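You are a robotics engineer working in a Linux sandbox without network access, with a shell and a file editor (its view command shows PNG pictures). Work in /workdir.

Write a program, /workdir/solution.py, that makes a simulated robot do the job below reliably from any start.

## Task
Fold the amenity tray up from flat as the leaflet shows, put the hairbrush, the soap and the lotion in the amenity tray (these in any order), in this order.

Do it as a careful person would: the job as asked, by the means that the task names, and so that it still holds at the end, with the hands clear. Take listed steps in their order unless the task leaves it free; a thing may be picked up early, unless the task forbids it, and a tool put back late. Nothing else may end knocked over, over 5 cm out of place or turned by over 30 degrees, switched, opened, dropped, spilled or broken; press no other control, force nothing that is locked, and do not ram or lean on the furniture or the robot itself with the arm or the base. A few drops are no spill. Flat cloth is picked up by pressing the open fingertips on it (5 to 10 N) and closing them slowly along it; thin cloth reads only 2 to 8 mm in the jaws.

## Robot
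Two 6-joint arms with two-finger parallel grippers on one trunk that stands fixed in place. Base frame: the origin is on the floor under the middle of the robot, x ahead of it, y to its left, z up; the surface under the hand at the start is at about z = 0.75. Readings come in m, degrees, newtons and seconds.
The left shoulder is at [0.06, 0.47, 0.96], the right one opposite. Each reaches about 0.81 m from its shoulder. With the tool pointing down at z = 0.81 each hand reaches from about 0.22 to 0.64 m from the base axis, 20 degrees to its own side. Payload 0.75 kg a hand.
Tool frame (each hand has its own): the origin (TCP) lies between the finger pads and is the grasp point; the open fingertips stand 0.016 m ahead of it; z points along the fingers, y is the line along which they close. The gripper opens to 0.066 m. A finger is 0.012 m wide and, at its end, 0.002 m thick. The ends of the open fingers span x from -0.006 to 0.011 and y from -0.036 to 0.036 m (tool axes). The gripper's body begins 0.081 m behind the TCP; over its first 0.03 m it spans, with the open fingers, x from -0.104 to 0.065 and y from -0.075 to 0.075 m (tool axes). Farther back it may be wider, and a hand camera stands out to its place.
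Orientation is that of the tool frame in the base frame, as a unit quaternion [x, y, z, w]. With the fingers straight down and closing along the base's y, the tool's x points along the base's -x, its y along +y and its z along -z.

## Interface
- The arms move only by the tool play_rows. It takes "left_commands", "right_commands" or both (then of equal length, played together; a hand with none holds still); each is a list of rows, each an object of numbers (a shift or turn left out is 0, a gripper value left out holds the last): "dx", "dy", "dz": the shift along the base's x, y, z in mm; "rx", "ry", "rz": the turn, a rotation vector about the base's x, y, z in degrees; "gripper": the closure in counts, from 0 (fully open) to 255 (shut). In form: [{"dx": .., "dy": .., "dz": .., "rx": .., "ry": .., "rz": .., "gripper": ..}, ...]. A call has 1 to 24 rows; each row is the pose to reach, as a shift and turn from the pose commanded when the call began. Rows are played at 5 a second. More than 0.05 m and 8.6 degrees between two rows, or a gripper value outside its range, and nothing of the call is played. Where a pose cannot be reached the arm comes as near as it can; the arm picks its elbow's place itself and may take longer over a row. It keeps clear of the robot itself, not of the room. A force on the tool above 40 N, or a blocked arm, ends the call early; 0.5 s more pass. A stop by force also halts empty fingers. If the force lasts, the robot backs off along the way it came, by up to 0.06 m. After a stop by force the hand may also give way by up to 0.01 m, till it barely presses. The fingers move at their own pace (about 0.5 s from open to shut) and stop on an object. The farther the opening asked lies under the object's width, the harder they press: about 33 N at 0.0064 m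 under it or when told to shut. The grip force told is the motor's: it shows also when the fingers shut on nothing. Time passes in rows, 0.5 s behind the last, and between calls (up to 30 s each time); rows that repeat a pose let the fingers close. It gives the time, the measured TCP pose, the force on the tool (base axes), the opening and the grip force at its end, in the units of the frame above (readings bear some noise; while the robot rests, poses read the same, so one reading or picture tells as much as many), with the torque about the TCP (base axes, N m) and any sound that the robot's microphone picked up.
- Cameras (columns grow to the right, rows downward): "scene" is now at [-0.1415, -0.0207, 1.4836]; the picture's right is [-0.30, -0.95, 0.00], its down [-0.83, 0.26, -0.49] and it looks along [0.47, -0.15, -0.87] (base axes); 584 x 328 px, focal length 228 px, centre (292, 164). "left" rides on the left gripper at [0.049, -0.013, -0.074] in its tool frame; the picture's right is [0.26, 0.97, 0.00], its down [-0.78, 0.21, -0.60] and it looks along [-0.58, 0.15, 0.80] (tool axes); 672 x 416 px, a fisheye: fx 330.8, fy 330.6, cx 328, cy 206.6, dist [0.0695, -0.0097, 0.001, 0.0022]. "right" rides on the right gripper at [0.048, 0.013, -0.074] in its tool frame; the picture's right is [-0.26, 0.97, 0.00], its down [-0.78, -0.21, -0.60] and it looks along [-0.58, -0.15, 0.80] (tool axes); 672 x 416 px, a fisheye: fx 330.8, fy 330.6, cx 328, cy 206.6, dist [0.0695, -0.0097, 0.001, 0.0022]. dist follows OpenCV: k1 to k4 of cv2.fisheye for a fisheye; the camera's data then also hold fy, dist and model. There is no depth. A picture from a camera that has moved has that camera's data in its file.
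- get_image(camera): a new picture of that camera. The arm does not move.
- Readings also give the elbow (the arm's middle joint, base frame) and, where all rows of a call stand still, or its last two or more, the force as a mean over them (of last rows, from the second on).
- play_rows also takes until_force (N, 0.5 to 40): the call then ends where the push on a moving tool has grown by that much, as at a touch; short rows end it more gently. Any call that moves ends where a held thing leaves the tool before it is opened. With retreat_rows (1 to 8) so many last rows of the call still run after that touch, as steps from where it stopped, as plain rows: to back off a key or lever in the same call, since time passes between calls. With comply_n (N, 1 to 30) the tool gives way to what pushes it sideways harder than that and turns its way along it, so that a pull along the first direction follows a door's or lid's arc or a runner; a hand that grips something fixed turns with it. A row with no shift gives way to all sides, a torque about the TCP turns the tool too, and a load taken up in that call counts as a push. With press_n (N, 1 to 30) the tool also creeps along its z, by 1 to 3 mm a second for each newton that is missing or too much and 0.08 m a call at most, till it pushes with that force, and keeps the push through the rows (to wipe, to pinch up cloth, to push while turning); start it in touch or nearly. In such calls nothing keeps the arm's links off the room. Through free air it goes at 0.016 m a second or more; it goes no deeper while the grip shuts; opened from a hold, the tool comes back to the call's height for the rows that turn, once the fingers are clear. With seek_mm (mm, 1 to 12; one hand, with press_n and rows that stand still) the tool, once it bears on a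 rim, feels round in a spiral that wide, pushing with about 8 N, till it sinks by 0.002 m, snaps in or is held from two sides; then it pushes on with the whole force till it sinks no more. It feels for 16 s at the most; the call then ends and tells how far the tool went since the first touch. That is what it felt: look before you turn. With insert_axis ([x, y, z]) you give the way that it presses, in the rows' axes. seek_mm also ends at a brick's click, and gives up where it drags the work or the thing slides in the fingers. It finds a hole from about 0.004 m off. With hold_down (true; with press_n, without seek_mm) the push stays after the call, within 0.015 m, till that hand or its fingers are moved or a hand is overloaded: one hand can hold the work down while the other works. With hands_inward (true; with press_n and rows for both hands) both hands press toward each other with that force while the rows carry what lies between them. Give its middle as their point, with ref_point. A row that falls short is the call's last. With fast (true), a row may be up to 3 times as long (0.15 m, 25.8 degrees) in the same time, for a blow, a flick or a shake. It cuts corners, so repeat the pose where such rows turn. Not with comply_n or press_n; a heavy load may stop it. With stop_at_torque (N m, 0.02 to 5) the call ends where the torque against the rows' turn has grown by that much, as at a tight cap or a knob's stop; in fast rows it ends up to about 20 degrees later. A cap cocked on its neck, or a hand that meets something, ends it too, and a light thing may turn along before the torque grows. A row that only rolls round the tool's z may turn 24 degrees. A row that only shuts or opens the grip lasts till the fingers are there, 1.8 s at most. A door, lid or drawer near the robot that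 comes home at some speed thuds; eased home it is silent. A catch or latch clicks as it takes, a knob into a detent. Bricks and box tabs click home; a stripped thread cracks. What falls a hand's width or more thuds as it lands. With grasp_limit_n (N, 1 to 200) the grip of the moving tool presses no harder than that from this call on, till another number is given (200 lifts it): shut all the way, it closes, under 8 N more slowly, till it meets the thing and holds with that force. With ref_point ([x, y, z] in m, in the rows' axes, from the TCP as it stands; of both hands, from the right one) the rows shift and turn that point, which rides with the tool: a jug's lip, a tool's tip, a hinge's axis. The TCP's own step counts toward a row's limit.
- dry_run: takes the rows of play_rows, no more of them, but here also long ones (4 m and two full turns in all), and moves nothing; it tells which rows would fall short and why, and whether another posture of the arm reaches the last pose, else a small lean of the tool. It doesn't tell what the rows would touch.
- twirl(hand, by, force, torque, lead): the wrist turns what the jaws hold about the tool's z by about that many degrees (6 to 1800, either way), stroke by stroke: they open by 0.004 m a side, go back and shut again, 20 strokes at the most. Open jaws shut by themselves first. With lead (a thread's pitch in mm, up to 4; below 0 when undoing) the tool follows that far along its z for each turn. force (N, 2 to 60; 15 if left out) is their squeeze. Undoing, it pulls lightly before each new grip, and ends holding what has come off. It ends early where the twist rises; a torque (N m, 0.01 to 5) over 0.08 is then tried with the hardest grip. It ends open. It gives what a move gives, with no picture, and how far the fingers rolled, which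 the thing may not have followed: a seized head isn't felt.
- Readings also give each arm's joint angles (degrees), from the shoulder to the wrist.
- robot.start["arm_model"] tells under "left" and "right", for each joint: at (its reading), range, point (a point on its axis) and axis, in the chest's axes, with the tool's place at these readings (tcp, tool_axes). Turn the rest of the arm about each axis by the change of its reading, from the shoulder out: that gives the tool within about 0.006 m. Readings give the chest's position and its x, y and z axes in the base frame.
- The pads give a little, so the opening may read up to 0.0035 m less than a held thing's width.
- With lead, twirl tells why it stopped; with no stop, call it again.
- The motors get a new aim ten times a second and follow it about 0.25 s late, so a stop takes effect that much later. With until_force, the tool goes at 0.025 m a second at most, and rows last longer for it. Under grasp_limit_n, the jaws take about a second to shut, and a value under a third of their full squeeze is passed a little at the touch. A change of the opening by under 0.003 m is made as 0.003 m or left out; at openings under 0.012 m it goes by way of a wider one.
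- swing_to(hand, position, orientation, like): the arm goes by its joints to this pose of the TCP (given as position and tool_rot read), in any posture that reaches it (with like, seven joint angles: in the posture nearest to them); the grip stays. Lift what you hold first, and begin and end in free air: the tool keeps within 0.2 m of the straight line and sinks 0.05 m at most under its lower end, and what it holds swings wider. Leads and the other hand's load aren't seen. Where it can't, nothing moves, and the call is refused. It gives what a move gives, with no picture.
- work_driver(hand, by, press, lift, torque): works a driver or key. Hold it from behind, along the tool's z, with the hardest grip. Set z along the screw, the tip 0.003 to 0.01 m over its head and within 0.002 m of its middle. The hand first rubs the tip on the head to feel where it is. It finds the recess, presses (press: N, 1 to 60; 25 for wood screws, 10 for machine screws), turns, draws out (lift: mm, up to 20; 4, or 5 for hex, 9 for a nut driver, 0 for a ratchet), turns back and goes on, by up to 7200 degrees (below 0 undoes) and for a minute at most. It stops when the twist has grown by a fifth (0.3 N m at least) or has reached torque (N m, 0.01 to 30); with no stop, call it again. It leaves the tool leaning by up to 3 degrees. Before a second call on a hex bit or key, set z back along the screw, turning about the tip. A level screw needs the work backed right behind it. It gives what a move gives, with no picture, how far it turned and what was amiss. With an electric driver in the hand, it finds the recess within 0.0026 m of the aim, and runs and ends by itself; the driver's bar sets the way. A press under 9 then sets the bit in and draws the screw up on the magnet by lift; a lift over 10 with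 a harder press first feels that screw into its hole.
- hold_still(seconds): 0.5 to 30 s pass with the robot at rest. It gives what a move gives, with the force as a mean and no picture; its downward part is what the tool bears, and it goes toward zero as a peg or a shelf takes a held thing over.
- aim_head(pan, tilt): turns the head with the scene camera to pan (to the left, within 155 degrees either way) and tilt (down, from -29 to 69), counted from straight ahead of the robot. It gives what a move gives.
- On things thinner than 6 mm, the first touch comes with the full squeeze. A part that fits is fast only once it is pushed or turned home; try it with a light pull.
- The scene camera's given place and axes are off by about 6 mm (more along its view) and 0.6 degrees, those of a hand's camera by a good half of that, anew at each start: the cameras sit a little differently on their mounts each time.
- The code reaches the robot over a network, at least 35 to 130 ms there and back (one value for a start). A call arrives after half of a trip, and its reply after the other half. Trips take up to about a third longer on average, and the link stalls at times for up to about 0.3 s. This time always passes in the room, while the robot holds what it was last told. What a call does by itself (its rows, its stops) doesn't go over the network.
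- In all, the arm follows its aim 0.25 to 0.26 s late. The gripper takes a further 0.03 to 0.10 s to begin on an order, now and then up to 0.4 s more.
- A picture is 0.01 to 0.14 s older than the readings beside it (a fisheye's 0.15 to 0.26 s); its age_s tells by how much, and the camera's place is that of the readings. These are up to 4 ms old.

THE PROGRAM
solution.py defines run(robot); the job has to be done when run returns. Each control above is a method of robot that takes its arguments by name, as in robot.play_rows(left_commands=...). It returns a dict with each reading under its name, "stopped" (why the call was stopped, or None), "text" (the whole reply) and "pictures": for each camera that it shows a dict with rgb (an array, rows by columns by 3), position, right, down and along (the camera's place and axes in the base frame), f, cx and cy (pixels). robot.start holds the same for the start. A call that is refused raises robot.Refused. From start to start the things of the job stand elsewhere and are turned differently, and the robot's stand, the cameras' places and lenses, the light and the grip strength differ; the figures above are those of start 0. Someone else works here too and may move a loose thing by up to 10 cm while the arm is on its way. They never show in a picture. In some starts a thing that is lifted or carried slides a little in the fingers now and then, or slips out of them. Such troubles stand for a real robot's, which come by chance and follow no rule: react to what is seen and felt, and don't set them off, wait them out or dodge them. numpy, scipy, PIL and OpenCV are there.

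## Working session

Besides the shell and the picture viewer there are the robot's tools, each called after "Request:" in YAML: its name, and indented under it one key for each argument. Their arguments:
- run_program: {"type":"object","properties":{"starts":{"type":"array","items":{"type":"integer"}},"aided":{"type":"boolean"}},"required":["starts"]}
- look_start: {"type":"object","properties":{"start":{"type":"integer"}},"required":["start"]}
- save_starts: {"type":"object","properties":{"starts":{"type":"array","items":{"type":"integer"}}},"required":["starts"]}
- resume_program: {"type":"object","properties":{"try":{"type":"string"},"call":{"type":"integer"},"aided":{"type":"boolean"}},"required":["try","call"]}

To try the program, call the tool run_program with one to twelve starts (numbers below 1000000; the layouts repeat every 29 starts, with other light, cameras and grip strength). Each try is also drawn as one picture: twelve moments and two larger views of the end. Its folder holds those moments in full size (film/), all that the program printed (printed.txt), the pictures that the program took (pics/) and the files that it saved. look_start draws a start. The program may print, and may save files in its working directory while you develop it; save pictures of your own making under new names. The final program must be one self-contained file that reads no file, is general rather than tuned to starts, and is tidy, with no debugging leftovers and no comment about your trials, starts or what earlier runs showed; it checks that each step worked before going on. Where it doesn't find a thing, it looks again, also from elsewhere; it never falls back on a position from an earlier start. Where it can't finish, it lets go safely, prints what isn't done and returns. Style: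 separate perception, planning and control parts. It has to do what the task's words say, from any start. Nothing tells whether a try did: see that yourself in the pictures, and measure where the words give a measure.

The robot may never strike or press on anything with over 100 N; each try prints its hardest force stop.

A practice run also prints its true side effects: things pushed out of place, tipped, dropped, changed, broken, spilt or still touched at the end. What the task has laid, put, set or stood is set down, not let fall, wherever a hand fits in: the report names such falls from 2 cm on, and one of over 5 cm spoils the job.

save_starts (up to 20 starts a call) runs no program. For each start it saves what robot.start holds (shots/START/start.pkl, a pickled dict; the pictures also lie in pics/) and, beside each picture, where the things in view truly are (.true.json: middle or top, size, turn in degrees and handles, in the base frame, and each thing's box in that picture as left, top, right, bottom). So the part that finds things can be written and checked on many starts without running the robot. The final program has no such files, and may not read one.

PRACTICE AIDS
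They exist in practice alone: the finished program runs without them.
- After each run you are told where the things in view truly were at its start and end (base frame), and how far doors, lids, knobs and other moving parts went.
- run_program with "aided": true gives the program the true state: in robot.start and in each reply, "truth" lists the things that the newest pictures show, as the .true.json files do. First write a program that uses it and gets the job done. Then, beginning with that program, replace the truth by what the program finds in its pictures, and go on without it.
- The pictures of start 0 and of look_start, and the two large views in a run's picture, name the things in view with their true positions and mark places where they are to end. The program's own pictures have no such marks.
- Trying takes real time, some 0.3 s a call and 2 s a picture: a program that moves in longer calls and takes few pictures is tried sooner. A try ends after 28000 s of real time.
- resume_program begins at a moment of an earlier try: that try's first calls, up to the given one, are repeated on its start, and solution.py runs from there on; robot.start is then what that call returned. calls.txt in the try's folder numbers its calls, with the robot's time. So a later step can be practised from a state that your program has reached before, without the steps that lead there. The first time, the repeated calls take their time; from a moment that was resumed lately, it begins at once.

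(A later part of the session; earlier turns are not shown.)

```bash
cd /workdir; cat dev/p1_geometry.py dev/p2_tray.py
```

```text
"""Folds the roll-end amenity tray and packs the hairbrush, the soap and the lotion into it.

Lengths are in millimetres and angles in degrees, except at the robot's interface.
"""
import itertools
import re
from dataclasses import dataclass, field, replace

import cv2
import numpy as np
from scipy.ndimage import map_coordinates
from scipy.optimize import least_squares
from scipy.spatial.transform import Rotation

# ======================================================================================
# Geometry
# ======================================================================================

X, Y, Z = np.eye(3)


def vec(*values):
    return np.array(values, float)


def unit(v):
    v = np.asarray(v, float)
    return v / (np.linalg.norm(v, axis=-1, keepdims=True) + 1e-12)


def sind(angle):
    return np.sin(np.radians(angle))


def cosd(angle):
    return np.cos(np.radians(angle))


def bearing(x, y):
    return np.degrees(np.arctan2(y, x))


def wrap(angle, period=360.0):
    return (angle + period / 2) % period - period / 2


def turn(rotation_vector):
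    """The matrix of a rotation vector."""
    return cv2.Rodrigues(np.radians(np.asarray(rotation_vector, float)))[0]


def turn_of(matrix):
    """The rotation vector of a matrix."""
    return Rotation.from_matrix(matrix).as_rotvec(degrees=True)


def axes_from(z, x):
    """Axes with the given z, and with x as near to the given one as it can be."""
    z = unit(z)
    x = unit(x - z * np.dot(x, z))
    return np.column_stack([x, np.cross(z, x), z])


class Pose:
    """A rigid placement: axes R and origin p."""

    def __init__(self, R=None, p=(0, 0, 0)):
        self.R = np.eye(3) if R is None else R
        self.p = np.array(p, float)

    @staticmethod
    def level(x, y, z, yaw):
        return Pose(turn(Z * yaw), (x, y, z))

    @staticmethod
    def about(point, rotation_vector):
        R = turn(rotation_vector)
        return Pose(R, point - R @ point)

    def __matmul__(self, other):
        return Pose(self.R @ other.R, self.R @ other.p + self.p)

    def __call__(self, points):
        return np.asarray(points, float) @ self.R.T + self.p

    def inverse(self):
        return Pose(self.R.T, -self.R.T @ self.p)

    def shifted(self, by):
        return Pose(self.R, self.p + by)

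    def nudged(self, step):
        """Shifted by step[:3] and turned about its own origin by step[3:6]."""
        return Pose(turn(step[3:6]) @ self.R, self.p + step[:3])

    def step_to(self, other):
        return np.r_[other.p - self.p, turn_of(other.R @ self.R.T)]

    @property
    def yaw(self):
        return bearing(self.R[0, 0], self.R[1, 0])


# ======================================================================================
# Models of the robot
# ======================================================================================

JOINTS = [0, 1, 3, 4, 5, 6]
TIP_AHEAD = 16.0
FULL_OPENING = 66.0
TOOL_IN_LINK = np.array([[0, 0, 1], [0, 1, 0], [-1, 0, 0]], float)


@dataclass
class Chain:
    """An arm's kinematics. Poses are those of the tool's axes at the fingertips."""
    sense: float
    shoulder: Pose
    lengths: np.ndarray
    zero: np.ndarray
    limits: np.ndarray

    @staticmethod
    def from_model(model, chest):
        points = (np.array(model["point"]) + chest) * 1000
        tcp = (np.array(model["tcp"]) + chest) * 1000
        upper, fore, hand = points[3] - points[1], points[5] - points[3], tcp - points[5]
        lean = bearing(upper[2], np.dot(upper, np.cross(model["axis"][1], Z))) - model["at"][1]
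        lengths = np.linalg.norm([upper, fore, hand], axis=1) + [0, 0, TIP_AHEAD]
        return Chain(np.sign(model["axis"][0][2]), Pose(p=points[1]), lengths,
                     vec(0, lean, -90 - lean, 0, 0, 0), np.array(model["range"])[JOINTS])

    def links(self, joints):
        """The fingertips' pose, and each joint's axis and a point on it."""
        q = joints + self.zero
        s = self.sense
        waist = self.shoulder.R @ turn(Z * s * q[0])
        elbow = self.shoulder.p + waist @ vec(sind(q[1]), 0, cosd(q[1])) * self.lengths[0]
        forearm = waist @ turn(Y * (q[1] + q[2])) @ turn(X * s * q[3])
        wrist = elbow + forearm[:, 0] * self.lengths[1]
        hand = forearm @ turn(Y * q[4]) @ turn(X * s * q[5])
        axes = [s * waist[:, 2], waist[:, 1], waist[:, 1], s * forearm[:, 0], forearm[:, 1], s * hand[:, 0]]
        points = [self.shoulder.p, self.shoulder.p, elbow, wrist, wrist, wrist]
        return Pose(hand @ TOOL_IN_LINK, wrist + hand[:, 0] * self.lengths[2]), np.array(axes), np.array(points)

    def pose(self, joints):
        return self.links(joints)[0]

    def solve(self, pose):
        """The joint angles for a pose, elbow up; an arm that falls short comes out straight."""
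        local = self.shoulder.inverse() @ pose
        wrist = local.p - local.R[:, 2] * self.lengths[2]
        a, b = self.lengths[:2]
        span = np.clip(np.linalg.norm(wrist), 100, a + b - 1e-6)
        heading = bearing(wrist[0], wrist[1])
        rise = bearing(np.hypot(wrist[0], wrist[1]), wrist[2])
        lean = 90 - rise - np.degrees(np.arccos((a * a + span * span - b * b) / (2 * a * span)))
        pitch = np.degrees(np.arccos((b * b + span * span - a * a) / (2 * b * span))) - rise
        M = (turn(Z * heading) @ turn(Y * pitch)).T @ local.R @ TOOL_IN_LINK.T
        bend = np.degrees(np.arccos(np.clip(M[0, 0], -1, 1)))
        s = self.sense
        return vec(s * heading, lean, pitch - lean, s * bearing(-M[2, 0], M[1, 0]), bend,
                   s * bearing(M[0, 2], M[0, 1])) - self.zero

    def spare_reach(self, pose):
        wrist = pose.p - pose.R[:, 2] * self.lengths[2]
        return self.lengths[:2].sum() - np.linalg.norm(wrist - self.shoulder.p)

    def reaches(self, pose, margin=0.0):
        joints = self.solve(pose)
        room = np.minimum(joints - self.limits[:, 0], self.limits[:, 1] - joints)
        return self.spare_reach(pose) > 2 + margin and room.min() > 2.5 + margin / 2 and joints[4] > 6 + margin / 2

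    def way(self, start, goal):
        """Poses on the straight line to the goal, turned as the joints would turn the tool."""
        first, last = self.solve(start), self.solve(goal)
        count = int(max(np.abs(last - first).max() / 5.5, np.linalg.norm(goal.p - start.p) / 28)) + 1
        poses = []
        for share in np.arange(1, count + 1) / count:
            by_joints = self.pose(first + share * (last - first))
            straight = Pose(by_joints.R, start.p + share * (goal.p - start.p))
            poses.append(straight)
            outward = unit(straight.p - straight.R[:, 2] * self.lengths[2] - self.shoulder.p)
            straight.p -= outward * max(0.0, min(15.0, self.spare_reach(by_joints)) - self.spare_reach(straight))
        return poses[:-1] + [goal]

    def loads(self, joints):
        """The joints' torques from gravity (N m), and their torques per newton at the fingertips."""
        tip, axes, points = self.links(joints)
        shoulder, elbow, wrist = points[1:4]
        masses = [(1, 0.80, (shoulder + 2 * elbow) / 3), (2, 0.32, 0.65 * elbow + 0.35 * wrist),
                  (3, 0.41, 0.15 * elbow + 0.85 * wrist), (4, 0.12, wrist + 45 * tip.R[:, 2]),
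                  (5, 0.65, tip((-8, 0, -126)))]
        gravity = np.zeros(6)
        for link, mass, centre in masses:
            lever = (centre - points) / 1000
            torque = 9.81 * mass * (lever[:, 0] * axes[:, 1] - lever[:, 1] * axes[:, 0])
            gravity[:link + 1] += torque[:link + 1]
        return gravity, np.cross(axes, tip.p - points) / 1000

    def corrected(self, errors):
        """The chain with errors of its joints' zeros (6), its mounting (5) and its two long links."""
        return replace(self, zero=self.zero + errors[:6],
                       shoulder=self.shoulder.nudged(np.r_[errors[6:11], 0]),
                       lengths=self.lengths + np.r_[errors[11:13], 0])


SAG_PER_NM = vec(0, 0.158, 0.160, 0.75, 0.5, 0)
GIVE_PER_NM = vec(0.17, 0.165, 0.165, 0.72, 0.72, 0.72)
FRICTION = vec(0.19, 0.16, 0.37, 0.16, 0.09, 0.29)
FRICTION_PER_NM = vec(0, 0.076, 0.02, 0, 0, 0)

# A finger in the fingertips' frame; its y counts from half the opening.
TIP_FROM, TIP_TO, TIP_THICKNESS = -1.7, 8.1, 2.0
FINGER_EDGES = [((8.1, 2.05, 0), (16.4, 19.55, -40.5), 0.08, 0.9),
                ((8.1, 0.05, 0), (-1.7, 0.05, 0), 0.25, 0.75),
                ((-1.7, 0.05, 0), (-21.6, 5.6, -55.5), 0.05, 0.95)]
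FINGER_SECTIONS = [(0, -1.7, 8.1, 0, 2), (-40, -16, 16.4, 4, 19.5), (-52, -21, 19.5, 4, 22),
                   (-62, -24, 30, 2, 22), (-74, -27, 31, 2, 22)]


def box_corners(xs, ys, zs):
    return np.array(list(itertools.product(xs, ys, zs)), float)


def finger_pieces(opening):
    """The corners of the convex pieces that make up both fingers."""
    rings = [box_corners((x0, x1), (y0 + opening / 2, y1 + opening / 2), (z,))
             for z, x0, x1, y0, y1 in FINGER_SECTIONS]
    return [np.vstack(pair) * (1, side, 1) for side in (1, -1) for pair in zip(rings, rings[1:])]


# ======================================================================================
# Model of the tray
# ======================================================================================
# Its frame lies on the table under the middle of its floor, with x along its length.

CARD = 3.0
WALL_HINGE, WALL_EDGE = 59.0, 107.2
EAR_HINGE, EAR_EDGE = 95.0, 150.3
OUTER_HINGE, TOP_HINGE, INNER_HINGE, INNER_EDGE = 98.3, 146.3, 153.2, 199.8
SIDES = (1, -1)


@dataclass
class Panel:
    parent: object
    hinge: np.ndarray
    outward: np.ndarray
    outline: np.ndarray


def blank_panels():
    """The panels of the flat blank, each after the one that it hangs on."""
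    def mirrored(half):
        return np.array(half + [(x, -y) for x, y in half[::-1]])

    def hinge(x, y):
        return vec(x, y, CARD / 2)

    wall = np.array([(-EAR_HINGE, WALL_HINGE), (-EAR_HINGE, WALL_EDGE),
                     (EAR_HINGE, WALL_EDGE), (EAR_HINGE, WALL_HINGE)])
    ear = np.array([(EAR_HINGE, 63), (EAR_HINGE, 105.2), (125.1, 103.3),
                    (EAR_EDGE, 89.3), (EAR_EDGE, 67), (144, 63)])
    outer = mirrored([(OUTER_HINGE, 60.3), (142, 60.3), (TOP_HINGE, 56.7)])
    top = mirrored([(TOP_HINGE, 56.7), (INNER_HINGE, 56.3)])
    inner = mirrored([(INNER_HINGE, 56.3), (INNER_EDGE, 53.4)])
    panels = {"floor": Panel(None, None, None, mirrored([(-OUTER_HINGE, WALL_HINGE), (OUTER_HINGE, WALL_HINGE)]))}
    for side in SIDES:
        panels["wall", side] = Panel("floor", hinge(0, side * WALL_HINGE), side * Y, wall * (1, side))
        for end in SIDES:
            panels["ear", end, side] = Panel(("wall", side), hinge(end * EAR_HINGE, 0), end * X, ear * (end, side))
    for end in SIDES:
        panels["outer", end] = Panel("floor", hinge(end * OUTER_HINGE, 0), end * X, outer * (end, 1))
        panels["top", end] = Panel(("outer", end), hinge(end * TOP_HINGE, 0), end * X, top * (end, 1))
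        panels["inner", end] = Panel(("top", end), hinge(end * INNER_HINGE, 0), end * X, inner * (end, 1))
    return panels


PANELS = blank_panels()
CREASES = list(PANELS)[1:]


def rim_samples():
    """Points along the panels' cut edges: panel, place, the edge's outward normal, the face's normal."""
    samples = []
    for index, panel in enumerate(PANELS.values()):
        middle = panel.outline.mean(axis=0)
        for a, b in zip(panel.outline, np.roll(panel.outline, -1, axis=0)):
            length, along = np.linalg.norm(b - a), unit(b - a)
            normal = vec(-along[1], along[0])
            normal *= np.sign(normal @ (a - middle))
            for x, y in a + np.arange(4, length - 3.5, 3.0)[:, None] * along:
                if not (abs(x) > INNER_EDGE - 1 and 17 < abs(y) < 46):
                    samples += [(index, x, y, 0, *normal, 0, -1), (index, x, y, CARD, *normal, 0, 1)]
    table = np.array(samples)
    return table[:, 0].astype(int), table[:, 1:4], table[:, 4:7], table[:, 7:8] * Z


RIM_PANEL, RIM_PLACE, RIM_OUTWARD, RIM_FACE = rim_samples()


@dataclass
class Tray:
    """Where the tray lies and how far each crease is folded."""
    pose: Pose
    folds: dict = field(default_factory=lambda: dict.fromkeys(CREASES, 0.0))

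    def panel_poses(self):
        poses = {"floor": self.pose}
        for name in CREASES:
            panel = PANELS[name]
            axis = vec(panel.outward[1], -panel.outward[0], 0)
            poses[name] = poses[panel.parent] @ Pose.about(panel.hinge, axis * self.folds[name])
        return poses

    def prisms(self):
        """The corners of each panel in the base frame: those of its lower face, then of its upper one."""
        return {name: pose([(x, y, z) for z in (0, CARD) for x, y in PANELS[name].outline])
                for name, pose in self.panel_poses().items()}

    def rims(self, which=slice(None)):
        """Places, edge normals and face normals of the rim samples in the base frame."""
        poses = self.panel_poses().values()
        R = np.array([pose.R for pose in poses])[RIM_PANEL[which]]
        p = np.array([pose.p for pose in poses])[RIM_PANEL[which]]
        place, outward, face = (np.einsum("nij,nj->ni", R, v[which]) for v in (RIM_PLACE, RIM_OUTWARD, RIM_FACE))
        return place + p, outward, face

    def with_folds(self, changes):
        return Tray(self.pose, {**self.folds, **changes})

    def slid(self, dx, dy, dyaw):
        return Tray(self.pose.nudged(vec(dx, dy, 0, 0, 0, dyaw)), self.folds)
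```

```bash
cd /workdir; cat dev/p3_perception.py dev/p5_control.py
```

```text
# ======================================================================================
# Perception
# ======================================================================================

def reported_camera(picture):
    axes = np.column_stack([picture["right"], picture["down"], picture["along"]])
    return Pose(Rotation.from_matrix(axes).as_matrix(), np.array(picture["position"]) * 1000)


def sample(image, pixels, outside=np.nan):
    return map_coordinates(image, [pixels[..., 1], pixels[..., 0]], order=1, cval=outside, output=float)


class View:
    """A picture with its lens, its camera's pose and the parts of it that the robot hides."""

    def __init__(self, picture, camera):
        self.rgb = np.asarray(picture["rgb"])
        self.camera = camera
        self.focal = vec(picture["f"], picture.get("fy", picture["f"]))
        self.centre = vec(picture["cx"], picture["cy"])
        self.fisheye = np.array(picture["dist"]) if picture.get("model") == "fisheye" else None
        self.hidden = np.zeros(self.rgb.shape[:2], np.uint8)
        self.smooth = cv2.GaussianBlur(self.rgb.astype(np.float32), (0, 0), 0.7)
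        red, green, blue = np.moveaxis(self.smooth + 6, 2, 0)
        self.teal = np.log((green + blue) / (2 * red))

    def radius_of(self, angle):
        if self.fisheye is None:
            return np.tan(np.minimum(angle, 1.45))
        return angle * np.polyval([*self.fisheye[::-1], 1], np.minimum(angle, 1.6) ** 2)

    def project(self, points, camera=None):
        camera = camera or self.camera
        local = (points - camera.p) @ camera.R
        off_axis = np.hypot(local[..., 0], local[..., 1]) + 1e-9
        scale = self.radius_of(np.arctan2(off_axis, local[..., 2])) / off_axis
        return local[..., :2] * scale[..., None] * self.focal + self.centre

    def paint(self, mask, solids, camera=None):
        """Draws convex solids, each given by its corners, into a mask."""
        for corners in solids:
            halfway = (corners[:, None] + corners[None]).reshape(-1, 3) / 2
            pixels = np.clip(self.project(halfway, camera), -3000, 3000)
            cv2.fillConvexPoly(mask, cv2.convexHull(np.round(pixels * 8).astype(np.int32)), 1, shift=3)
        return mask

    def hide(self, solids, margin):
        mask = self.paint(np.zeros_like(self.hidden), solids)
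        self.hidden |= cv2.dilate(mask, np.ones((2 * margin + 1,) * 2, np.uint8))


def image_normals(view, camera, points, along, outward):
    """Pixels of edge points and the edges' normals there, which point to the outward side."""
    pixels = view.project(points, camera)
    normals = unit(view.project(points + 0.1 * along, camera) - pixels)[:, ::-1] * (1, -1)
    side = np.sum((view.project(points + 0.1 * outward, camera) - pixels) * normals, axis=1)
    return pixels, normals * np.where(side < 0, -1, 1)[:, None]


def find_steps(channel, pixels, normals, reach, plausible):
    """Looks along each normal for a rise in a channel; gives where it is, and whether there is one.

    plausible(inner, outer) tells which pairs of pixels have the right colours for the edge's two sides.
    """
    span = 12
    offsets = np.arange(-reach - 3, reach + 3.1, 0.5)
    lines = pixels[:, None] + normals[:, None] * offsets[:, None]
    values = sample(channel, lines)
    rise = np.nan_to_num(values[:, 8:-4] - values[:, 4:-8]) * plausible(lines[:, :-span], lines[:, span:])
    rise *= 1 - 0.5 * np.abs(offsets[6:-6]) / reach
    best = rise.argmax(axis=1)
    profile = np.take_along_axis(values, best[:, None] + np.arange(span + 1), axis=1)
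    low, high = profile[:, :2].mean(axis=1), profile[:, -2:].mean(axis=1)
    share = (profile - low[:, None]) / np.maximum(high - low, 1)[:, None]
    offset = offsets[best + span] - 0.5 * (share.sum(axis=1) - 0.5)
    found = (rise.max(axis=1) > 3) & np.isfinite(offset)
    return pixels + normals * np.nan_to_num(offset)[:, None], found


@dataclass
class Edges:
    """Model points matched with edges in a picture."""
    which: np.ndarray
    pixels: np.ndarray
    normals: np.ndarray
    expected: int

    def misfit(self, pixels):
        return np.sum((pixels - self.pixels) * self.normals, axis=1)


def match_outline(view, tray, reach, camera=None):
    """Matches the tray's silhouette with the borders of the teal card in a picture."""
    camera = camera or view.camera
    place, outward, face = tray.rims()
    to_camera = camera.p - place
    contour = np.sum(outward * to_camera, axis=1) * np.sum(face * to_camera, axis=1) < 0
    pixels, normals = image_normals(view, camera, place, np.cross(face, outward), outward + face)
    covered = view.paint(view.hidden.copy(), tray.prisms().values(), camera)
    for distance in (3, 5, 8):
        contour &= sample(covered, pixels + distance * normals, 1) < 0.5
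    which = np.flatnonzero(contour & (sample(view.hidden, pixels - 3 * normals, 1) < 0.5))
    red = view.smooth[..., 0]

    def plausible(inner, outer):
        card, beyond = sample(view.teal, inner), sample(view.teal, outer)
        return ((card > 0.3) & (card - beyond > 0.35) & (beyond < 0.3)
                & (sample(red, outer) > 1.8 * sample(red, inner)) & (sample(view.hidden, outer, 1) < 0.5))

    matched, found = find_steps(red, pixels[which], normals[which], reach, plausible)
    return Edges(which[found], matched[found], normals[which][found], len(which))


def robust_fit(misfit, start, spread, scale):
    """Minimises a robust misfit with a prior round zero; gives the result and the data's information."""
    x = np.array(start, float)
    for _ in range(3):
        residual = misfit(x)
        J = np.column_stack([(misfit(x + step) - residual) / 0.01 for step in 0.01 * np.eye(len(x))])
        step = np.zeros_like(x)
        for _ in range(8):
            weight = 1 / (scale ** 2 + (residual + J @ step) ** 2)
            information = J.T @ (J * weight[:, None])
            step = -np.linalg.solve(information + np.diag(spread ** -2.0), J.T @ (residual * weight) + x / spread ** 2)
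        x += step
    return x, information


def locate_camera(view, tray):
    """The camera's pose that fits a flat blank's outline, and its covariance; None if too little fits."""
    spread = vec(20, 20, 20, 4, 4, 4)
    x = np.zeros(6)
    for reach in (36, 24, 14, 8, 4, 3):
        edges = match_outline(view, tray, reach, view.camera.nudged(x))
        if len(edges.which) < 40:
            return None
        points = tray.rims(edges.which)[0]

        def misfit(step):
            return edges.misfit(view.project(points, view.camera.nudged(step)))

        x, information = robust_fit(misfit, x, spread, max(0.6, reach / 6))
    if np.sum(np.abs(misfit(x)) < 0.8) < max(40, 0.55 * edges.expected):
        return None
    return view.camera.nudged(x), np.linalg.inv(information + np.diag(spread ** -2.0))


def finger_samples(opening):
    """Points on the fingers' outlines as their own camera sees them, with directions along and outward."""
    rows = []
    for side, ((a, b, first, last), outward) in itertools.product(SIDES, zip(FINGER_EDGES, (X + Y, Z - Y, -X - Y))):
        a, b = np.array(a), np.array(b)
        for share in np.linspace(first, last, 10):
            rows.append(np.array([a + share * (b - a) + Y * opening / 2, unit(b - a), outward]) * (1, side, 1))
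    return np.moveaxis(np.array(rows), 1, 0)


def locate_mount(views, mount, opening):
    """The camera's pose on the gripper, from the outlines of the open fingers, and its covariance."""
    points, along, outward = finger_samples(opening)
    image = np.mean([view.smooth[..., 1] for view in views], axis=0)
    spread = vec(5, 5, 5, 0.5, 0.5, 0.5)
    x = np.zeros(6)

    def plausible(inner, outer):
        return sample(image, outer) > 1.15 * sample(image, inner)

    for reach in (26, 16, 8, 4, 3):
        pixels, normals = image_normals(views[0], mount.nudged(x), points, along, outward)
        matched, found = find_steps(image, pixels, normals, reach, plausible)
        edges = Edges(np.flatnonzero(found), matched[found], normals[found], len(points))
        x, information = robust_fit(lambda step: edges.misfit(views[0].project(points[found], mount.nudged(step))),
                                    x, spread, max(0.6, reach / 5))
    return mount.nudged(x), np.linalg.inv(information + np.diag(spread ** -2.0))


def whitener(covariance):
    return np.linalg.inv(np.linalg.cholesky(covariance))


@dataclass
class Sighting:
    """A hand camera's pose as measured on the flat blank, which was taken to lie at a given pose."""
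    hand: str
    joints: np.ndarray
    lie: int
    blank: Pose
    camera: Pose
    covariance: np.ndarray


CHAIN_SPREAD = vec(2, 2, 2, 3, 2, 3, 2, 2, 1, 0.2, 0.2, 0.7, 0.7)
MOUNT_SPREAD = vec(4, 4, 5, 0.5, 0.5, 0.5)
READING_NOISE = vec(0.35, 0.35, 0.35, 0.08, 0.08, 0.08)


def calibrate(chains, mounts, finger_fits, sightings):
    """Fits the arms' errors, the cameras' mounts and the places where the blank lay to all sightings."""
    hands = sorted({s.hand for s in sightings})
    lies = {s.lie: s.blank for s in sightings}
    spread = np.r_[np.tile(np.r_[CHAIN_SPREAD, MOUNT_SPREAD], len(hands)), np.tile(vec(30, 30, 10), len(lies))]
    weights = [whitener(s.covariance + np.diag(READING_NOISE ** 2)) for s in sightings]
    finger_weights = {hand: whitener(finger_fits[hand][1] + np.diag(READING_NOISE ** 2) / 4) for hand in hands}

    def unpack(x):
        arms, slides = x[:19 * len(hands)].reshape(-1, 19), x[19 * len(hands):].reshape(-1, 3)
        return ({hand: chains[hand].corrected(e[:13]) for hand, e in zip(hands, arms)},
                {hand: mounts[hand].nudged(e[13:]) for hand, e in zip(hands, arms)},
                {lie: pose.nudged(vec(e[0], e[1], 0, 0, 0, e[2])) for (lie, pose), e in zip(lies.items(), slides)})

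    def misfit(x):
        chain, mount, blank = unpack(x)
        parts = [weight @ (chain[s.hand].pose(s.joints) @ mount[s.hand]).step_to(
            blank[s.lie] @ s.blank.inverse() @ s.camera) for s, weight in zip(sightings, weights)]
        parts += [finger_weights[hand] @ mount[hand].step_to(finger_fits[hand][0]) for hand in hands]
        return np.concatenate([*parts, x / spread])

    x = least_squares(misfit, np.zeros(len(spread)), x_scale=spread, max_nfev=5).x
    return unpack(least_squares(misfit, x, x_scale=spread, loss="soft_l1", f_scale=2.5, max_nfev=8).x)


# ======================================================================================
# Control
# ======================================================================================

ROW_KEYS = ("dx", "dy", "dz", "rx", "ry", "rz")
MAX_ROWS = 24
TIP_TO_TCP = Pose(p=(0, 0, -TIP_AHEAD))


class Setback(Exception):
    """A step did not go as planned."""


@dataclass
class Waypoint:
    """A pose of the fingertips, with the opening and the force that they are to exert there."""
    pose: Pose
    opening: float = None
    push: np.ndarray = field(default_factory=lambda: np.zeros(3))


class Arm:
    """One arm's state, and the commands that take it to true poses in spite of sag and friction."""

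    def __init__(self, name, start):
        self.name = name
        chest = np.round(start["chest position"], 3)
        self.nominal = self.chain = Chain.from_model(start["arm_model"][name], chest)
        self.read(start)
        self.nominal_mount = self.mount = self.reported.inverse() @ reported_camera(start["pictures"][name])
        self.commanded = self.reported
        self.aim = Waypoint(self.pose, self.opening)
        self.slack = np.zeros(6)

    def read(self, reply):
        R = Rotation.from_quat(reply[self.name + "_tool_rot"]).as_matrix()
        self.reported = Pose(R, np.array(reply[self.name + "_position"]) * 1000 + TIP_AHEAD * R[:, 2])
        self.joints = self.nominal.solve(self.reported)
        self.opening = reply[self.name + "_gripper_width"] * 1000
        self.force = np.array(reply[self.name + "_wrist_force"])

    @property
    def pose(self):
        return self.chain.pose(self.joints)

    def command_for(self, waypoint):
        """The pose to command for the next waypoint, which becomes the arm's aim."""
        joints = self.chain.solve(waypoint.pose)
        self.slack = np.clip(self.slack + (joints - self.chain.solve(self.aim.pose)) / 0.04, -1, 1)
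        self.aim = waypoint
        gravity, per_newton = self.nominal.loads(joints)
        friction = (FRICTION + FRICTION_PER_NM * np.abs(gravity)) * self.slack
        return self.nominal.pose(joints - SAG_PER_NM * gravity + friction + GIVE_PER_NM * (per_newton @ waypoint.push))

    def resume_from_readings(self):
        """Estimates the commanded pose after a call that did not reach its last row."""
        self.aim = Waypoint(self.pose, self.aim.opening)
        self.commanded = self.command_for(self.aim)

    def rows_for(self, waypoints):
        origin = self.commanded @ TIP_TO_TCP
        rows = []
        for waypoint in waypoints:
            self.commanded = self.command_for(waypoint)
            row = dict(zip(ROW_KEYS, map(float, origin.step_to(self.commanded @ TIP_TO_TCP))))
            row["gripper"] = int(round(255 * np.clip(1 - waypoint.opening / FULL_OPENING, 0, 1)))
            rows.append(row)
        return rows

    def steps_along(self, waypoints, stride):
        """Waypoints no farther apart than the stride, from the present aim on."""
        steps, last = [], self.aim
        for goal in waypoints:
            goal = replace(goal, opening=last.opening if goal.opening is None else goal.opening)
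            way = last.pose.step_to(goal.pose)
            length = np.linalg.norm(way[:3]) + 1.3 * np.linalg.norm(goal.push - last.push)
            count = int(np.ceil(max(length / max(stride, 1.0), np.linalg.norm(way[3:]) / min(6.0, stride), 1)))
            for share in np.arange(1, count + 1) / count:
                steps.append(Waypoint(last.pose.nudged(way * share), last.opening + share * (goal.opening - last.opening),
                                      last.push + share * (goal.push - last.push)))
            last = goal
        return steps


class Rig:
    """The robot's arms and cameras."""

    def __init__(self, robot):
        self.robot = robot
        self.left, self.right = self.arms = [Arm(name, robot.start) for name in ("left", "right")]
        self.reply = robot.start

    def take(self, reply):
        self.reply = reply
        for arm in self.arms:
            arm.read(reply)

    def swing(self, arm, pose):
        """Goes to a pose in free air by an absolute command, which makes the commanded pose known."""
        arm.commanded = arm.command_for(Waypoint(pose, arm.aim.opening))
        tcp = arm.commanded @ TIP_TO_TCP
        self.take(self.robot.swing_to(hand=arm.name, position=(tcp.p / 1000).tolist(),
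                                      orientation=Rotation.from_matrix(tcp.R).as_quat().tolist()))

    def travel(self, arm, pose, opening=None):
        """Goes to a pose through free air, turning the wrist the way that its joints allow."""
        path = [Waypoint(step, opening) for step in arm.chain.way(arm.aim.pose, pose)]
        self.move(arm, *path, stride=30.0)

    def move(self, arm, *waypoints, stride=20.0):
        self.move_together({arm: waypoints}, stride)

    def move_together(self, paths, stride=20.0):
        steps = {arm: arm.steps_along([w if isinstance(w, Waypoint) else Waypoint(w) for w in path], stride)
                 for arm, path in paths.items()}
        for arm, path in steps.items():
            if not all(arm.chain.reaches(step.pose) for step in path):
                raise Setback(f"the {arm.name} arm cannot follow the path")
        length = max(map(len, steps.values()))
        steps = {arm: path + path[-1:] * (length - len(path)) for arm, path in steps.items()}
        done = 0
        while done < length:
            rows = {arm.name + "_commands": arm.rows_for(path[done:done + MAX_ROWS]) for arm, path in steps.items()}
            self.take(self.robot.play_rows(**rows))
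            stop = self.reply["stopped"]
            if "out of reach" in self.reply["text"]:
                raise Setback("a pose was out of reach")
            if not stop:
                done += MAX_ROWS
                continue
            for arm in steps:
                arm.commanded = arm.reported
                arm.aim = Waypoint(arm.pose, arm.aim.opening)
            row = re.search(r"row (\d+)", stop)
            if "left the tool" not in stop or not row:
                raise Setback(stop)
            done += int(row.group(1))

    def grip(self, arm, opening):
        self.move(arm, *[replace(arm.aim, opening=opening)] * 2)

    def look(self, arm):
        picture = self.robot.get_image(camera=arm.name)["pictures"][arm.name]
        view = View(picture, arm.pose @ arm.mount)
        view.hide([arm.pose(piece) for piece in finger_pieces(arm.opening)], 3)
        return view
```

```bash
cd /workdir; cat dev/aid.py dev/prim.py dev/build.py
```

```text
# ---------------- dev helpers ----------------
import pickle, base64, zlib, traceback, time
np.set_printoptions(precision=1, suppress=True, linewidth=200)
GAUGE=[Pose()];LOG=[];VIEWS=[];TRUTH={}
def say(*a): LOG.append(' '.join(f'{x:.1f}' if isinstance(x,float) else str(x) for x in a))
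TN={('wall',1):'back wall',('wall',-1):'front wall'}
for _e,_n in((1,'right'),(-1,'left')):
    TN.update({('ear',_e,1):_n+' back ear',('ear',_e,-1):_n+' front ear',('outer',_e):_n+' outer wall',('top',_e):_n+' wall top',('inner',_e):_n+' inner wall'})
def true_tray(T,like=None):
    if 'amenity tray' not in T: return None
    t=T['amenity tray'];tray=Tray(Pose.level(t['centre'][0]*1000,t['centre'][1]*1000,750,t['yaw']))
    tray=tray.with_folds({k:T['amenity tray '+n]['now'] if 'amenity tray '+n in T else np.nan for k,n in TN.items()})
    A=[0j];B=[complex(*t['centre'][:2])*1000];P=Tray(Pose(),{k:np.nan_to_num(v) for k,v in tray.folds.items()}).panel_poses()
    for k,n in TN.items():
        par=PANELS[k].parent;ok=True
        while par!='floor': ok&=np.isfinite(tray.folds[par]);par=PANELS[par].parent
        if 'amenity tray '+n in T and ok:
            A.append(complex(*P[k](PANELS[k].hinge+(Y*83.7*k[2] if k[0]=='ear' else 0))[:2]));B.append(complex(*T['amenity tray '+n]['pivot'][:2])*1000)
    A=np.array(A);B=np.array(B);a=np.angle(((B-B.mean())*np.conj(A-A.mean())).sum()+3000*np.exp(1j*np.radians(t['yaw'])));c=B.mean()-A.mean()*np.exp(1j*a)
    tray.pose=Pose.level(c.real,c.imag,750,np.degrees(a))
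    if like is not None and abs(wrap(like.yaw-tray.pose.yaw))>90:
        tray=Tray(tray.pose@Pose.level(0,0,0,180),{k:tray.folds[(k[0],*[-v for v in k[1:]])] for k in CREASES})
    if like is not None: tray.pose=GAUGE[0]@tray.pose
    tray.tilt=t.get('tilt');tray.z=t['centre'][2]*1000
    return tray
def show(t):
    if t is None: return 'none'
    f=lambda *k:'%.0f'%t.folds[k]
    return f"[{t.pose.p[0]:.1f} {t.pose.p[1]:.1f} {t.pose.yaw:.1f}{' tilt %s'%t.tilt if getattr(t,'tilt',0) else ''}] W {f('wall',1)},{f('wall',-1)} "+' '.join(f"{'+' if e>0 else '-'}(e {f('ear',e,1)},{f('ear',e,-1)} o {f('outer',e)},{f('top',e)},{f('inner',e)})" for e in SIDES)
class Spy:
    def __init__(s,robot,n=0): s.r=robot;s.start=robot.start;s.Refused=robot.Refused;s.n=n;s.note(robot.start)
    def note(s,r):
        if r.get('truth') is not None: TRUTH.clear();TRUTH.update({t['name']:t for t in r['truth']})
    def __getattr__(s,k):
        if k.startswith('__'): raise AttributeError(k)
        def f(**kw):
            s.n+=1;r=getattr(s.r,k)(**kw);s.note(r)
            extra=[l for l in r['text'].split('\n') if not l.startswith(('clock','left_','right_','chest','head','left joints','right joints','taken','every row'))]
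            if extra: say(f'  #{s.n}',' | '.join(extra)[:260])
            return r
        return f
def snap(rig,cam,tag=''):
    if cam=='scene': p=rig.robot.get_image(camera='scene')['pictures']['scene'];v=View(p,reported_camera(p))
    else: v=rig.look(getattr(rig,cam))
    cv2.imwrite(f'v{rig.robot.n:04d}_{tag}.png',v.rgb[...,::-1]);return v
def status(rig,tray,tag,arm=None):
    t=true_tray(TRUTH,tray.pose);s=''
    if arm:
        inv=(t or tray).pose.inverse();s=f' tip {inv(arm.pose((3.2,0,0)))} err {inv.R@(arm.pose.p-arm.aim.pose.p)} F {inv.R@arm.force} w {arm.opening:.1f}'
    say(f'#{rig.robot.n}',tag,show(t)+s);return t
def plain(o):
    if isinstance(o,dict): return {k:plain(v) for k,v in o.items()}
    if isinstance(o,(list,tuple)): return type(o)(plain(v) for v in o)
    if type(o).__name__ in globals() and hasattr(o,'__dict__'): return {'__c':type(o).__name__,**{k:plain(v) for k,v in vars(o).items() if k not in('robot','smooth','teal')}}
    return o
def fancy(o):
    if isinstance(o,dict):
        d={k:fancy(v) for k,v in o.items()}
        if '__c' in d:
            x=object.__new__(globals()[d.pop('__c')]);x.__dict__.update(d)
            if isinstance(x,Rig): x.arms=[x.left,x.right]
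            return x
        return d
    if isinstance(o,(list,tuple)): return type(o)(fancy(v) for v in o)
    return o
def checkpoint(rig,**kw):
    rig.reply={k:v for k,v in rig.reply.items() if k!='pictures'}
    pickle.dump(plain(dict(rig=rig,n=rig.robot.n,G=GAUGE[0],**kw)),open(f'cp{rig.robot.n}.pkl','wb'));say('checkpoint',rig.robot.n)
def restore(robot):
    d=fancy(pickle.loads(zlib.decompress(base64.b64decode(STATE))));robot.n=d['n'];d['rig'].robot=robot;GAUGE[0]=d.get('G',GAUGE[0]);return d
def run(robot):
    try: experiment(Spy(robot))
    except Exception: say(traceback.format_exc()[-900:])
    open('log.txt','w').write('\n'.join(LOG)+'\n')
    if VIEWS: pickle.dump(VIEWS,open('views.pkl','wb'))
def gauge(tray):
    GAUGE[0]=Pose();GAUGE[0]=tray.pose@true_tray(TRUTH,tray.pose).pose.inverse()
def aided_calibration(rig,tray):
    S=[];FF={}
    for arm,s in((rig.left,1),(rig.right,-1)):
        rig.swing(arm,Pose(axes_from(-Z,-X),(290,330*s,990)))
    for arm,s in((rig.left,1),(rig.right,-1)):
        out=unit((tray.pose.p-arm.chain.shoulder.p)*(1,1,0));V=[]
        for roll,lean,side,d in((0,5,0,260),(-60,20,15,240),(-110,30,0,270),(0,15,25,230),(60,20,-15,240),(110,30,0,270)):
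            for extra in range(0,30,3):
                R=axes_from(-Z+out*np.tan(np.radians(lean+extra))+np.cross(Z,out)*np.tan(np.radians(side)),turn(Z*roll)@-out)
                p=Pose(R,tray.pose.p-R@unit(vec(-0.35,0.13*s,0.9))*d-R@arm.mount.p)
                if arm.chain.spare_reach(p)>20:break
            rig.travel(arm,p);v=rig.look(arm);V.append(v);o=locate_camera(v,tray)
            if o: S.append(Sighting(arm.name,arm.joints,0,tray.pose,*o))
            else: say('no fit',arm.name,roll)
        FF[arm.name]=locate_mount(V,arm.mount,arm.opening)
        rig.travel(arm,Pose(axes_from(-Z,-X),(290,250*s,950)))
    t=time.time();ch,mo,lies=calibrate({a.name:a.nominal for a in rig.arms},{a.name:a.nominal_mount for a in rig.arms},FF,S)
    say('calib',time.time()-t,'tray err',tray.pose.step_to(lies[0]))
    for a in rig.arms:
        a.chain,a.mount=ch[a.name],mo[a.name];a.aim=replace(a.aim,pose=a.pose);say(a.name,a.chain.zero-a.nominal.zero,a.nominal_mount.step_to(a.mount),a.nominal_mount.step_to(FF[a.name][0]))
    return Tray(lies[0])
def tool(T,point,z,x,at=(3.2,0,0)):
    R=axes_from(np.array(z,float),np.array(x,float));return T@Pose(R,point-R@np.array(at,float))
def leanz(*pairs): return unit(-Z-sum(np.array(d,float)*np.tan(np.radians(a)) for d,a in pairs))
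def TT(tray): return true_tray(TRUTH,tray.pose)
class Jaw:
    """section across a crease; finger A is anchored, B works"""
    def __init__(s,arm,T,h,out,xd,lean=0):
        s.arm,s.T,s.h,s.out,s.xd,s.lean=arm,T,h,out,xd,lean;s.N=0
    def pose(s,dA,phi,w,hh=0):
        d=s.out*cosd(phi)+Z*sind(phi);z=s.out*sind(phi)-Z*cosd(phi)
        R=axes_from(z*cosd(s.lean)-s.xd*sind(s.lean),s.xd)
        return s.T@Pose(R,s.h-s.out*dA+Z*(3+hh)+d*w/2-R[:,0]*(3.2 if s.lean==0 else 8.1 if s.lean<0 else -1.7))
    def tips(s):
        a=s.arm;t=[s.T.inverse()(a.pose((3.2,k*a.opening/2,0)))-s.h for k in SIDES]
        return sorted([vec(p@s.out,p[2]) for p in t],key=lambda p:p[0])
def press_to(rig,J,wp,target=23):
    J.N=float(np.clip(J.N+np.clip(target-J.arm.force[2],-8,8),0,40))
def lever(rig,J,tray,key,r,th0,phi1,dA,fresh=True):
    L=J.arm;phi0=-3
    W=lambda dA,phi,w,cmd:Waypoint(J.pose(dA,phi,w),cmd,-J.N*Z)
    def rep(tag):
        t=TT(tray);A,B=J.tips();say(f'  {tag} ang',*[t.folds[k] for k in key],'A',A,'B',B,f'w {L.opening:.1f} G',rig.reply['left_grasp_force'],f'N {J.N:.0f} F',J.T.R.T@L.force,J.T.step_to(t.pose)[[0,1,5]])
    if fresh:
        rig.travel(L,J.pose(dA,phi0,66,75),66);rig.move(L,J.pose(dA,phi0,66,8));rig.move(L,J.pose(dA,phi0,66),stride=3);snap(rig,'left')
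    J.N=27;rig.move(L,W(dA,phi0,66,66),stride=10)
    reach=r*cosd(th0)-0.1*r*sind(th0);w=reach+dA
    rig.move(L,W(dA,phi0,w,w-4));J.N=36 if th0<5 else 28;rig.move(L,W(dA-2,phi0,w-2,w-9));rep('shut')
    dA=L.opening-reach;e=r*sind(th0-phi0)-dA*sind(phi0)
    def width(phi):
        rel=np.degrees(np.arcsin(np.clip((e+dA*sind(phi))/r,-1,1)));return r*cosd(rel)+dA*cosd(phi)-0.1*e
    last=phi0;cmd=L.opening-6.5
    for phi in [0,4]+list(np.linspace(4,phi1,int(phi1/11)+1)[1:]):
        J.N=(42 if phi<20 else 33) if th0<5 else 28;rig.move(L,*[W(dA,p,width(p),cmd if th0<5 else width(phi)-6) for p in np.linspace(last,phi,max(2,int((phi-last)/2.5)+1))[1:]]);last=phi;rep(f'phi {phi:.0f}')
    w=width(phi1);rig.move(L,W(dA,phi1,w+2,w+3),stride=30);J.N=5;rig.move(L,W(dA,phi1,w+6,w+6),W(dA,phi1,66,66))
    J.N=0;dA=15;rig.move(L,Waypoint(L.aim.pose.shifted(Z*3)),Waypoint(J.pose(dA,phi0,66,3)),W(dA,phi0,66,66));rep('back');return dA
def stand(rig,J,tray,key,dA,over):
    L=J.arm;W=lambda dA,phi,w,cmd,hh=0:Waypoint(J.pose(dA,phi,w,hh),cmd,-J.N*Z)
    def rep(tag):
        t=TT(tray);A,B=J.tips();say(f'  {tag} ang',t.folds[key],'A',A,'B',B,f'w {L.opening:.1f} G',rig.reply['left_grasp_force'],f'N {J.N:.0f} F',J.T.R.T@L.force,'M',J.T.R.T@np.array(rig.reply['left_moment'])*100,J.T.step_to(t.pose)[[0,1,5]],t.tilt)
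    dA=10;J.N=22;rig.move(L,W(dA,0,66,66),stride=6)
    for ws in((56,48,42),(38,34,30),(26,22,18),(14,10)):
        rig.move(L,*[W(dA,0,w,w-3) for w in ws]);rep(f'close {ws[-1]}')
    J.N=0;rig.move(L,W(5,0,10,10,2),W(5,0,10,10,8));rig.move(L,*[W(1.5,0,3,0,8)]*3);rep('pinch')
    P=J.pose(1.5,0,3,8);ax=J.T.R@np.cross(J.out,Z);c=J.T(J.h+Z*1.5)
    for a in over:
        rig.move(L,Waypoint(Pose.about(c,ax*a)@P,0,-3*Z),stride=4);rep(f'over {a}')
    rig.grip(L,30);rep('open');rig.move(L,Waypoint(P.shifted(Z*70)));snap(rig,'left');status(rig,tray,'off')
def contact_w(dA,phi,th,r=48.2):
    d=vec(cosd(phi),sind(phi));n=vec(-sind(phi),cosd(phi))
    q=np.linspace(0,r,200)[:,None]*vec(cosd(th),sind(th))+1.5*vec(sind(th),-cosd(th))+vec(dA,-1.5)
    h=q@n;ok=h>=min(0,h.max());return (q@d-0.1*h)[ok].max()
def stroke(rig,J,tray,key,dA,path,N=22,r=48.2,sq=lambda th:3+th/50,fresh=True,chunk=5):
    """path: list of (theta,phi)"""
    L=J.arm;W=lambda phi,w,cmd,hh=0:Waypoint(J.pose(dA,phi,w,hh),cmd,-J.N*Z)
    def rep(tag):
        t=TT(tray);A,B=J.tips();say(f'  {tag} ang',*[t.folds[k] for k in key],'A',A,'B',B,f'w {L.opening:.1f} G',rig.reply['left_grasp_force'],f'F',J.T.R.T@L.force,J.T.step_to(t.pose)[[0,1,5]],t.tilt)
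    phi0=path[0][1];J.N=0
    if fresh: rig.travel(L,J.pose(dA,phi0,66,75),66);snap(rig,'left')
    rig.move(L,W(phi0,66,66,8));rig.move(L,W(phi0,66,66),stride=3);J.N=N;rig.move(L,W(phi0,66,66),stride=8);rep('down')
    pts=[]
    for (a,p),(b,q) in zip(path,path[1:]):
        n=int(max(abs(b-a)/5,abs(q-p)/3))+1;pts+=[(a+(b-a)*k/n,p+(q-p)*k/n) for k in range(1,n+1)]
    w=contact_w(dA,phi0,path[0][0],r);rig.move(L,W(phi0,w,w-sq(0)));rep('shut')
    for i in range(0,len(pts),chunk):
        rig.move(L,*[W(p,w,max(0,w-sq(a))) for a,p in pts[i:i+chunk] for w in [contact_w(dA,p,a,r)]]);a,p=pts[i:i+chunk][-1];rep(f'th {a:.0f} phi {p:.0f} w {contact_w(dA,p,a,r):.1f}')
    w0=L.opening;rig.move(L,*[W(p,w,w+2) for w in np.linspace(w0,64,9)[1:]]);rep('open')
    J.N=0;rig.move(L,W(p,66,66,3),W(phi0,66,66,3));rep('back')
def first(rig,J,tray,key,path,r=48.2,fresh=True,chunk=6):
    L=J.arm;dA=15;W=lambda phi,w,cmd,hh=0:Waypoint(J.pose(dA,phi,w,hh),cmd,-J.N*Z)
    def rep(tag):
        t=TT(tray);A,B=J.tips();say(f'  {tag} ang',*[t.folds[k] for k in key],'A',A,'B',B,f'w {L.opening:.1f} G',rig.reply['left_grasp_force'],f'N {J.N:.0f} F',J.T.R.T@L.force,J.T.step_to(t.pose)[[0,1,5]],t.tilt)
    phi0=-3;J.N=0
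    if fresh: rig.travel(L,J.pose(dA,phi0,66,75),66);snap(rig,'left')
    rig.move(L,W(phi0,66,66,8));rig.move(L,W(phi0,66,66),stride=3);J.N=27;rig.move(L,W(phi0,66,66),stride=10)
    w=r+dA;rig.move(L,W(phi0,w,w-4));J.N=36;dA-=2;rig.move(L,W(phi0,w-2,w-9));rep('shut')
    dA=L.opening-r+0.7;cmd=L.opening-6.5;rows=[]
    pts=[]
    for (a,p),(b,q) in zip(path,path[1:]):
        n=int(max(abs(b-a)/5,abs(q-p)/2.5))+1;pts+=[(a+(b-a)*k/n,p+(q-p)*k/n) for k in range(1,n+1)]
    for i in range(0,len(pts),chunk):
        rows=[]
        for a,p in pts[i:i+chunk]:
            J.N=np.interp(p,[-3,0,14,26],[38,41,41,22]);w=contact_w(dA,p,a,r)-0.7;rows.append(W(p,w,max(0,min(cmd,w-3.5))))
        rig.move(L,*rows);rep(f'th {a:.0f} phi {p:.0f} w {w:.1f}')
    J.N=16;w0=L.opening;rig.move(L,*[W(p,w,w+2) for w in np.linspace(w0,64,7)[1:]]);rep('open')
    J.N=0;rig.move(L,W(p,66,66,3),W(0,66,66,3));rep('back')
def fold(rig,J,tray,key,th0,r=48.2,top=134,phimax=46,fresh=False,chunk=6):
    L=J.arm;dA=min(40,63.5-r*cosd(th0)-1.5*sind(th0));W=lambda phi,w,cmd,hh=0:Waypoint(J.pose(dA,phi,w,hh),cmd,-J.N*Z)
    def rep(tag):
        t=TT(tray);A,B=J.tips();say(f'  {tag} ang',*[t.folds[k] for k in key],'A',A,'B',B,f'w {L.opening:.1f} G',rig.reply['left_grasp_force'],f'N {J.N:.0f} F',J.T.R.T@L.force,J.T.step_to(t.pose)[[0,1,5]],t.tilt)
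    flat=th0<6;phi0=-3 if th0<25 else 0;J.N=0
    if fresh: rig.travel(L,J.pose(dA,phi0,66,75),66);snap(rig,'left')
    rig.move(L,W(phi0,66,66,8));rig.move(L,W(phi0,66,66),stride=3);J.N=27 if th0<30 else 20;rig.move(L,W(phi0,66,66),stride=10)
    w=contact_w(dA,phi0,th0,r)
    if flat:
        rig.move(L,W(phi0,w,w-4));J.N=36;dA-=2;rig.move(L,W(phi0,w-2,w-9));dA=L.opening-r+0.7;cmd=L.opening-6.5
    else: rig.move(L,W(phi0,w,w-3.5));cmd=99
    rep('shut');e=r*sind(th0-phi0)-dA*sind(phi0);pts=[];p=phi0;a=th0
    while a-p<38 and p<phimax:
        p+=2.5;a=p+np.degrees(np.arcsin((e+dA*sind(p))/r));pts.append((a,p))
    if a-p>=36:
        pe=float(np.interp(dA,[18,36],[42,33]));a1=min(top,pe+84+max(0,dA-18)*1.0);n=int((a1-a)/4)+1
        pts+=[(b,min(pe,max(p,b-42)) if pe>p else p) for b in np.linspace(a,a1,n+1)[1:]]
    for i in range(0,len(pts),chunk):
        rows=[]
        for a,p in pts[i:i+chunk]:
            J.N=np.interp(p,[-3,0,14,30],[38,41,41,24]) if flat else np.interp(a-th0,[0,30],[27 if th0<30 else 20,21]);w=contact_w(dA,p,a,r)-0.5;rows.append(W(p,w,max(0,min(cmd,w-3.5-max(0,a-110)/10))))
        rig.move(L,*rows);rep(f'th {a:.0f} phi {p:.0f} w {w:.1f}')
    w0=L.opening;J.N=14;rig.move(L,W(p,w0+1,w0+1),stride=30);J.N=0;rig.move(L,W(p,w0+4,w0+4,1),*[W(p,w,w,2) for w in np.linspace(w0+4,66,int((66-w0)/8)+2)[1:]]);rep('open')
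    rig.move(L,W(0,66,66,3));rep('back')
def hold(rig,T,x,lean=35,N=20):
    R=rig.right;P=lambda h:tool(T,vec(x,0,3+h),leanz((-X,lean)),-X,at=(8.1,0,0))
    rig.travel(R,P(110),0);rig.move(R,P(10));rig.move(R,P(0),stride=4);rig.move(R,Waypoint(P(0),0,-N*Z),stride=8)
def ear(rig,tray,side,wall,top=135,rho=32):
    L=rig.left;T=TT(tray).pose
    h=vec(95,side*(59+26*cosd(wall)),22)
    P=lambda a,up=0:tool(T,h+rho*(X*cosd(a)-side*Y*sind(a))+Z*up,-Z,-X)
    rig.travel(L,P(-45,70),0);rig.move(L,P(-45))
    for a0,a1 in((-45,45),(45,top-21)):
        rig.move(L,*[P(a) for a in np.linspace(a0,a1,9)[1:]]);status(rig,tray,f'ear {a1}',L)
    rig.move(L,P(top-45),P(top-80),P(top-80,60));status(rig,tray,'done',L)
def rollpose(T,x,z,psi,w,y=0,xd=Y):
    return tool(T,vec(x+w/2*cosd(psi),y,z-w/2*sind(psi)),leanz((X,psi)),xd)
def ear(rig,tray,side,wall=82,top=140,s=28,r=22,flip=1):
    L=rig.left;T=TT(tray).pose
    def P(a,up=0,wl=wall):
        u=vec(0,side*cosd(wl),sind(wl));n=vec(0,-side*sind(wl),cosd(wl));e=X*cosd(a)+n*sind(a)
        return tool(T,vec(95,side*59,1.5)+u*(r+up)+e*s,-u,e*flip)
    rig.travel(L,P(0,70),40);rig.move(L,P(0));rig.grip(L,0);status(rig,tray,'pinch',L)
    for a0,a1 in((0,top),(top,95)):
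        rig.move(L,*[P(a) for a in np.linspace(a0,a1,int(abs(a1-a0)/5.5)+2)[1:]]);status(rig,tray,f'ear {a1}',L)
        if a1==top: rig.take(rig.robot.hold_still(seconds=12))
    rig.grip(L,25);rig.move(L,P(95,60));status(rig,tray,'done',L)
def hold(rig,T,x,lean=35,N=20):
    R=rig.right;P=lambda h:tool(T,vec(x,0,3+h),leanz((-X,lean)),-X,at=(8.1,0,0))
    rig.travel(R,P(110),40);rig.move(R,P(10));rig.move(R,P(0),stride=4);rig.move(R,Waypoint(P(0),40,-N*Z),stride=8)
def hold(rig,T,x,lean=35,N=20):
    R=rig.right;P=lambda h:tool(T,vec(x,0,3+h),leanz((-X,lean)),-Y)
    rig.travel(R,P(110),0);rig.move(R,P(10));rig.move(R,P(0),stride=4);rig.move(R,Waypoint(P(0),0,-N*Z),stride=8)
def overbend(rig,J,tray,key,th0,top=150,hold=20,r=48.2,fresh=True):
    L=J.arm;dA=min(40,63.5-r*cosd(th0)-1.5*sind(th0));W=lambda phi,w,cmd,hh=0:Waypoint(J.pose(dA,phi,w,hh),cmd,-J.N*Z)
    def rep(tag):
        t=TT(tray);A,B=J.tips();say(f'  {tag} ang',t.folds[key],t.folds['ear',1,key[1]],'A',A,'B',B,f'w {L.opening:.1f} G',rig.reply['left_grasp_force'],f'N {J.N:.0f} F',J.T.R.T@L.force,J.T.step_to(t.pose)[[0,1,5]],t.tilt)
    J.N=0
    if fresh: rig.travel(L,J.pose(dA,0,66,75),66);snap(rig,'left')
    rig.move(L,W(0,66,66,8));rig.move(L,W(0,66,66),stride=3);J.N=20;rig.move(L,W(0,66,66),stride=10)
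    for a0,a1 in((th0,125),(125,138),(138,144),(144,top)):
        rows=[]
        for a in np.linspace(a0,a1,int((a1-a0)/3)+2)[1:]:
            p=np.interp(a,[th0,125,145],[0,36,42]);J.N=np.interp(a,[115,145],[20,33]);w=contact_w(dA,p,a,r)-0.5;rows.append(W(p,w,max(0,w-np.interp(a,[110,145],[3.5,9]))))
        rig.move(L,*rows);rep(f'th {a:.0f} phi {p:.0f} w {w:.1f}')
    rig.take(rig.robot.hold_still(seconds=hold));rep('held')
    w0=L.opening;J.N=14;rig.move(L,W(p,w0,w0),stride=30);J.N=8;rig.move(L,*[W(q,w,w+1) for a in np.linspace(135,85,8) for q in [np.interp(a,[85,135],[18,40])] for w in [contact_w(dA,q,a,r)+2]])
    J.N=0;rig.move(L,W(15,66,66,3),W(0,66,66,3),W(0,66,66,75));rep('back')
import sys,glob,base64,zlib
src=''.join(open(f).read() for f in sorted(glob.glob('/workdir/dev/p[0-9]*.py')))
if len(sys.argv)>1:
    src+=open('/workdir/dev/aid.py').read()+''.join(open(f'/workdir/dev/{e}.py').read() for e in sys.argv[1].split(','))
    if len(sys.argv)>2: src+='\nSTATE=%r\n'%base64.b64encode(zlib.compress(open(sys.argv[2],'rb').read()))
src=src.rstrip()+'\n'
compile(src,'solution.py','exec');open('/workdir/solution.py','w').write(src)
```

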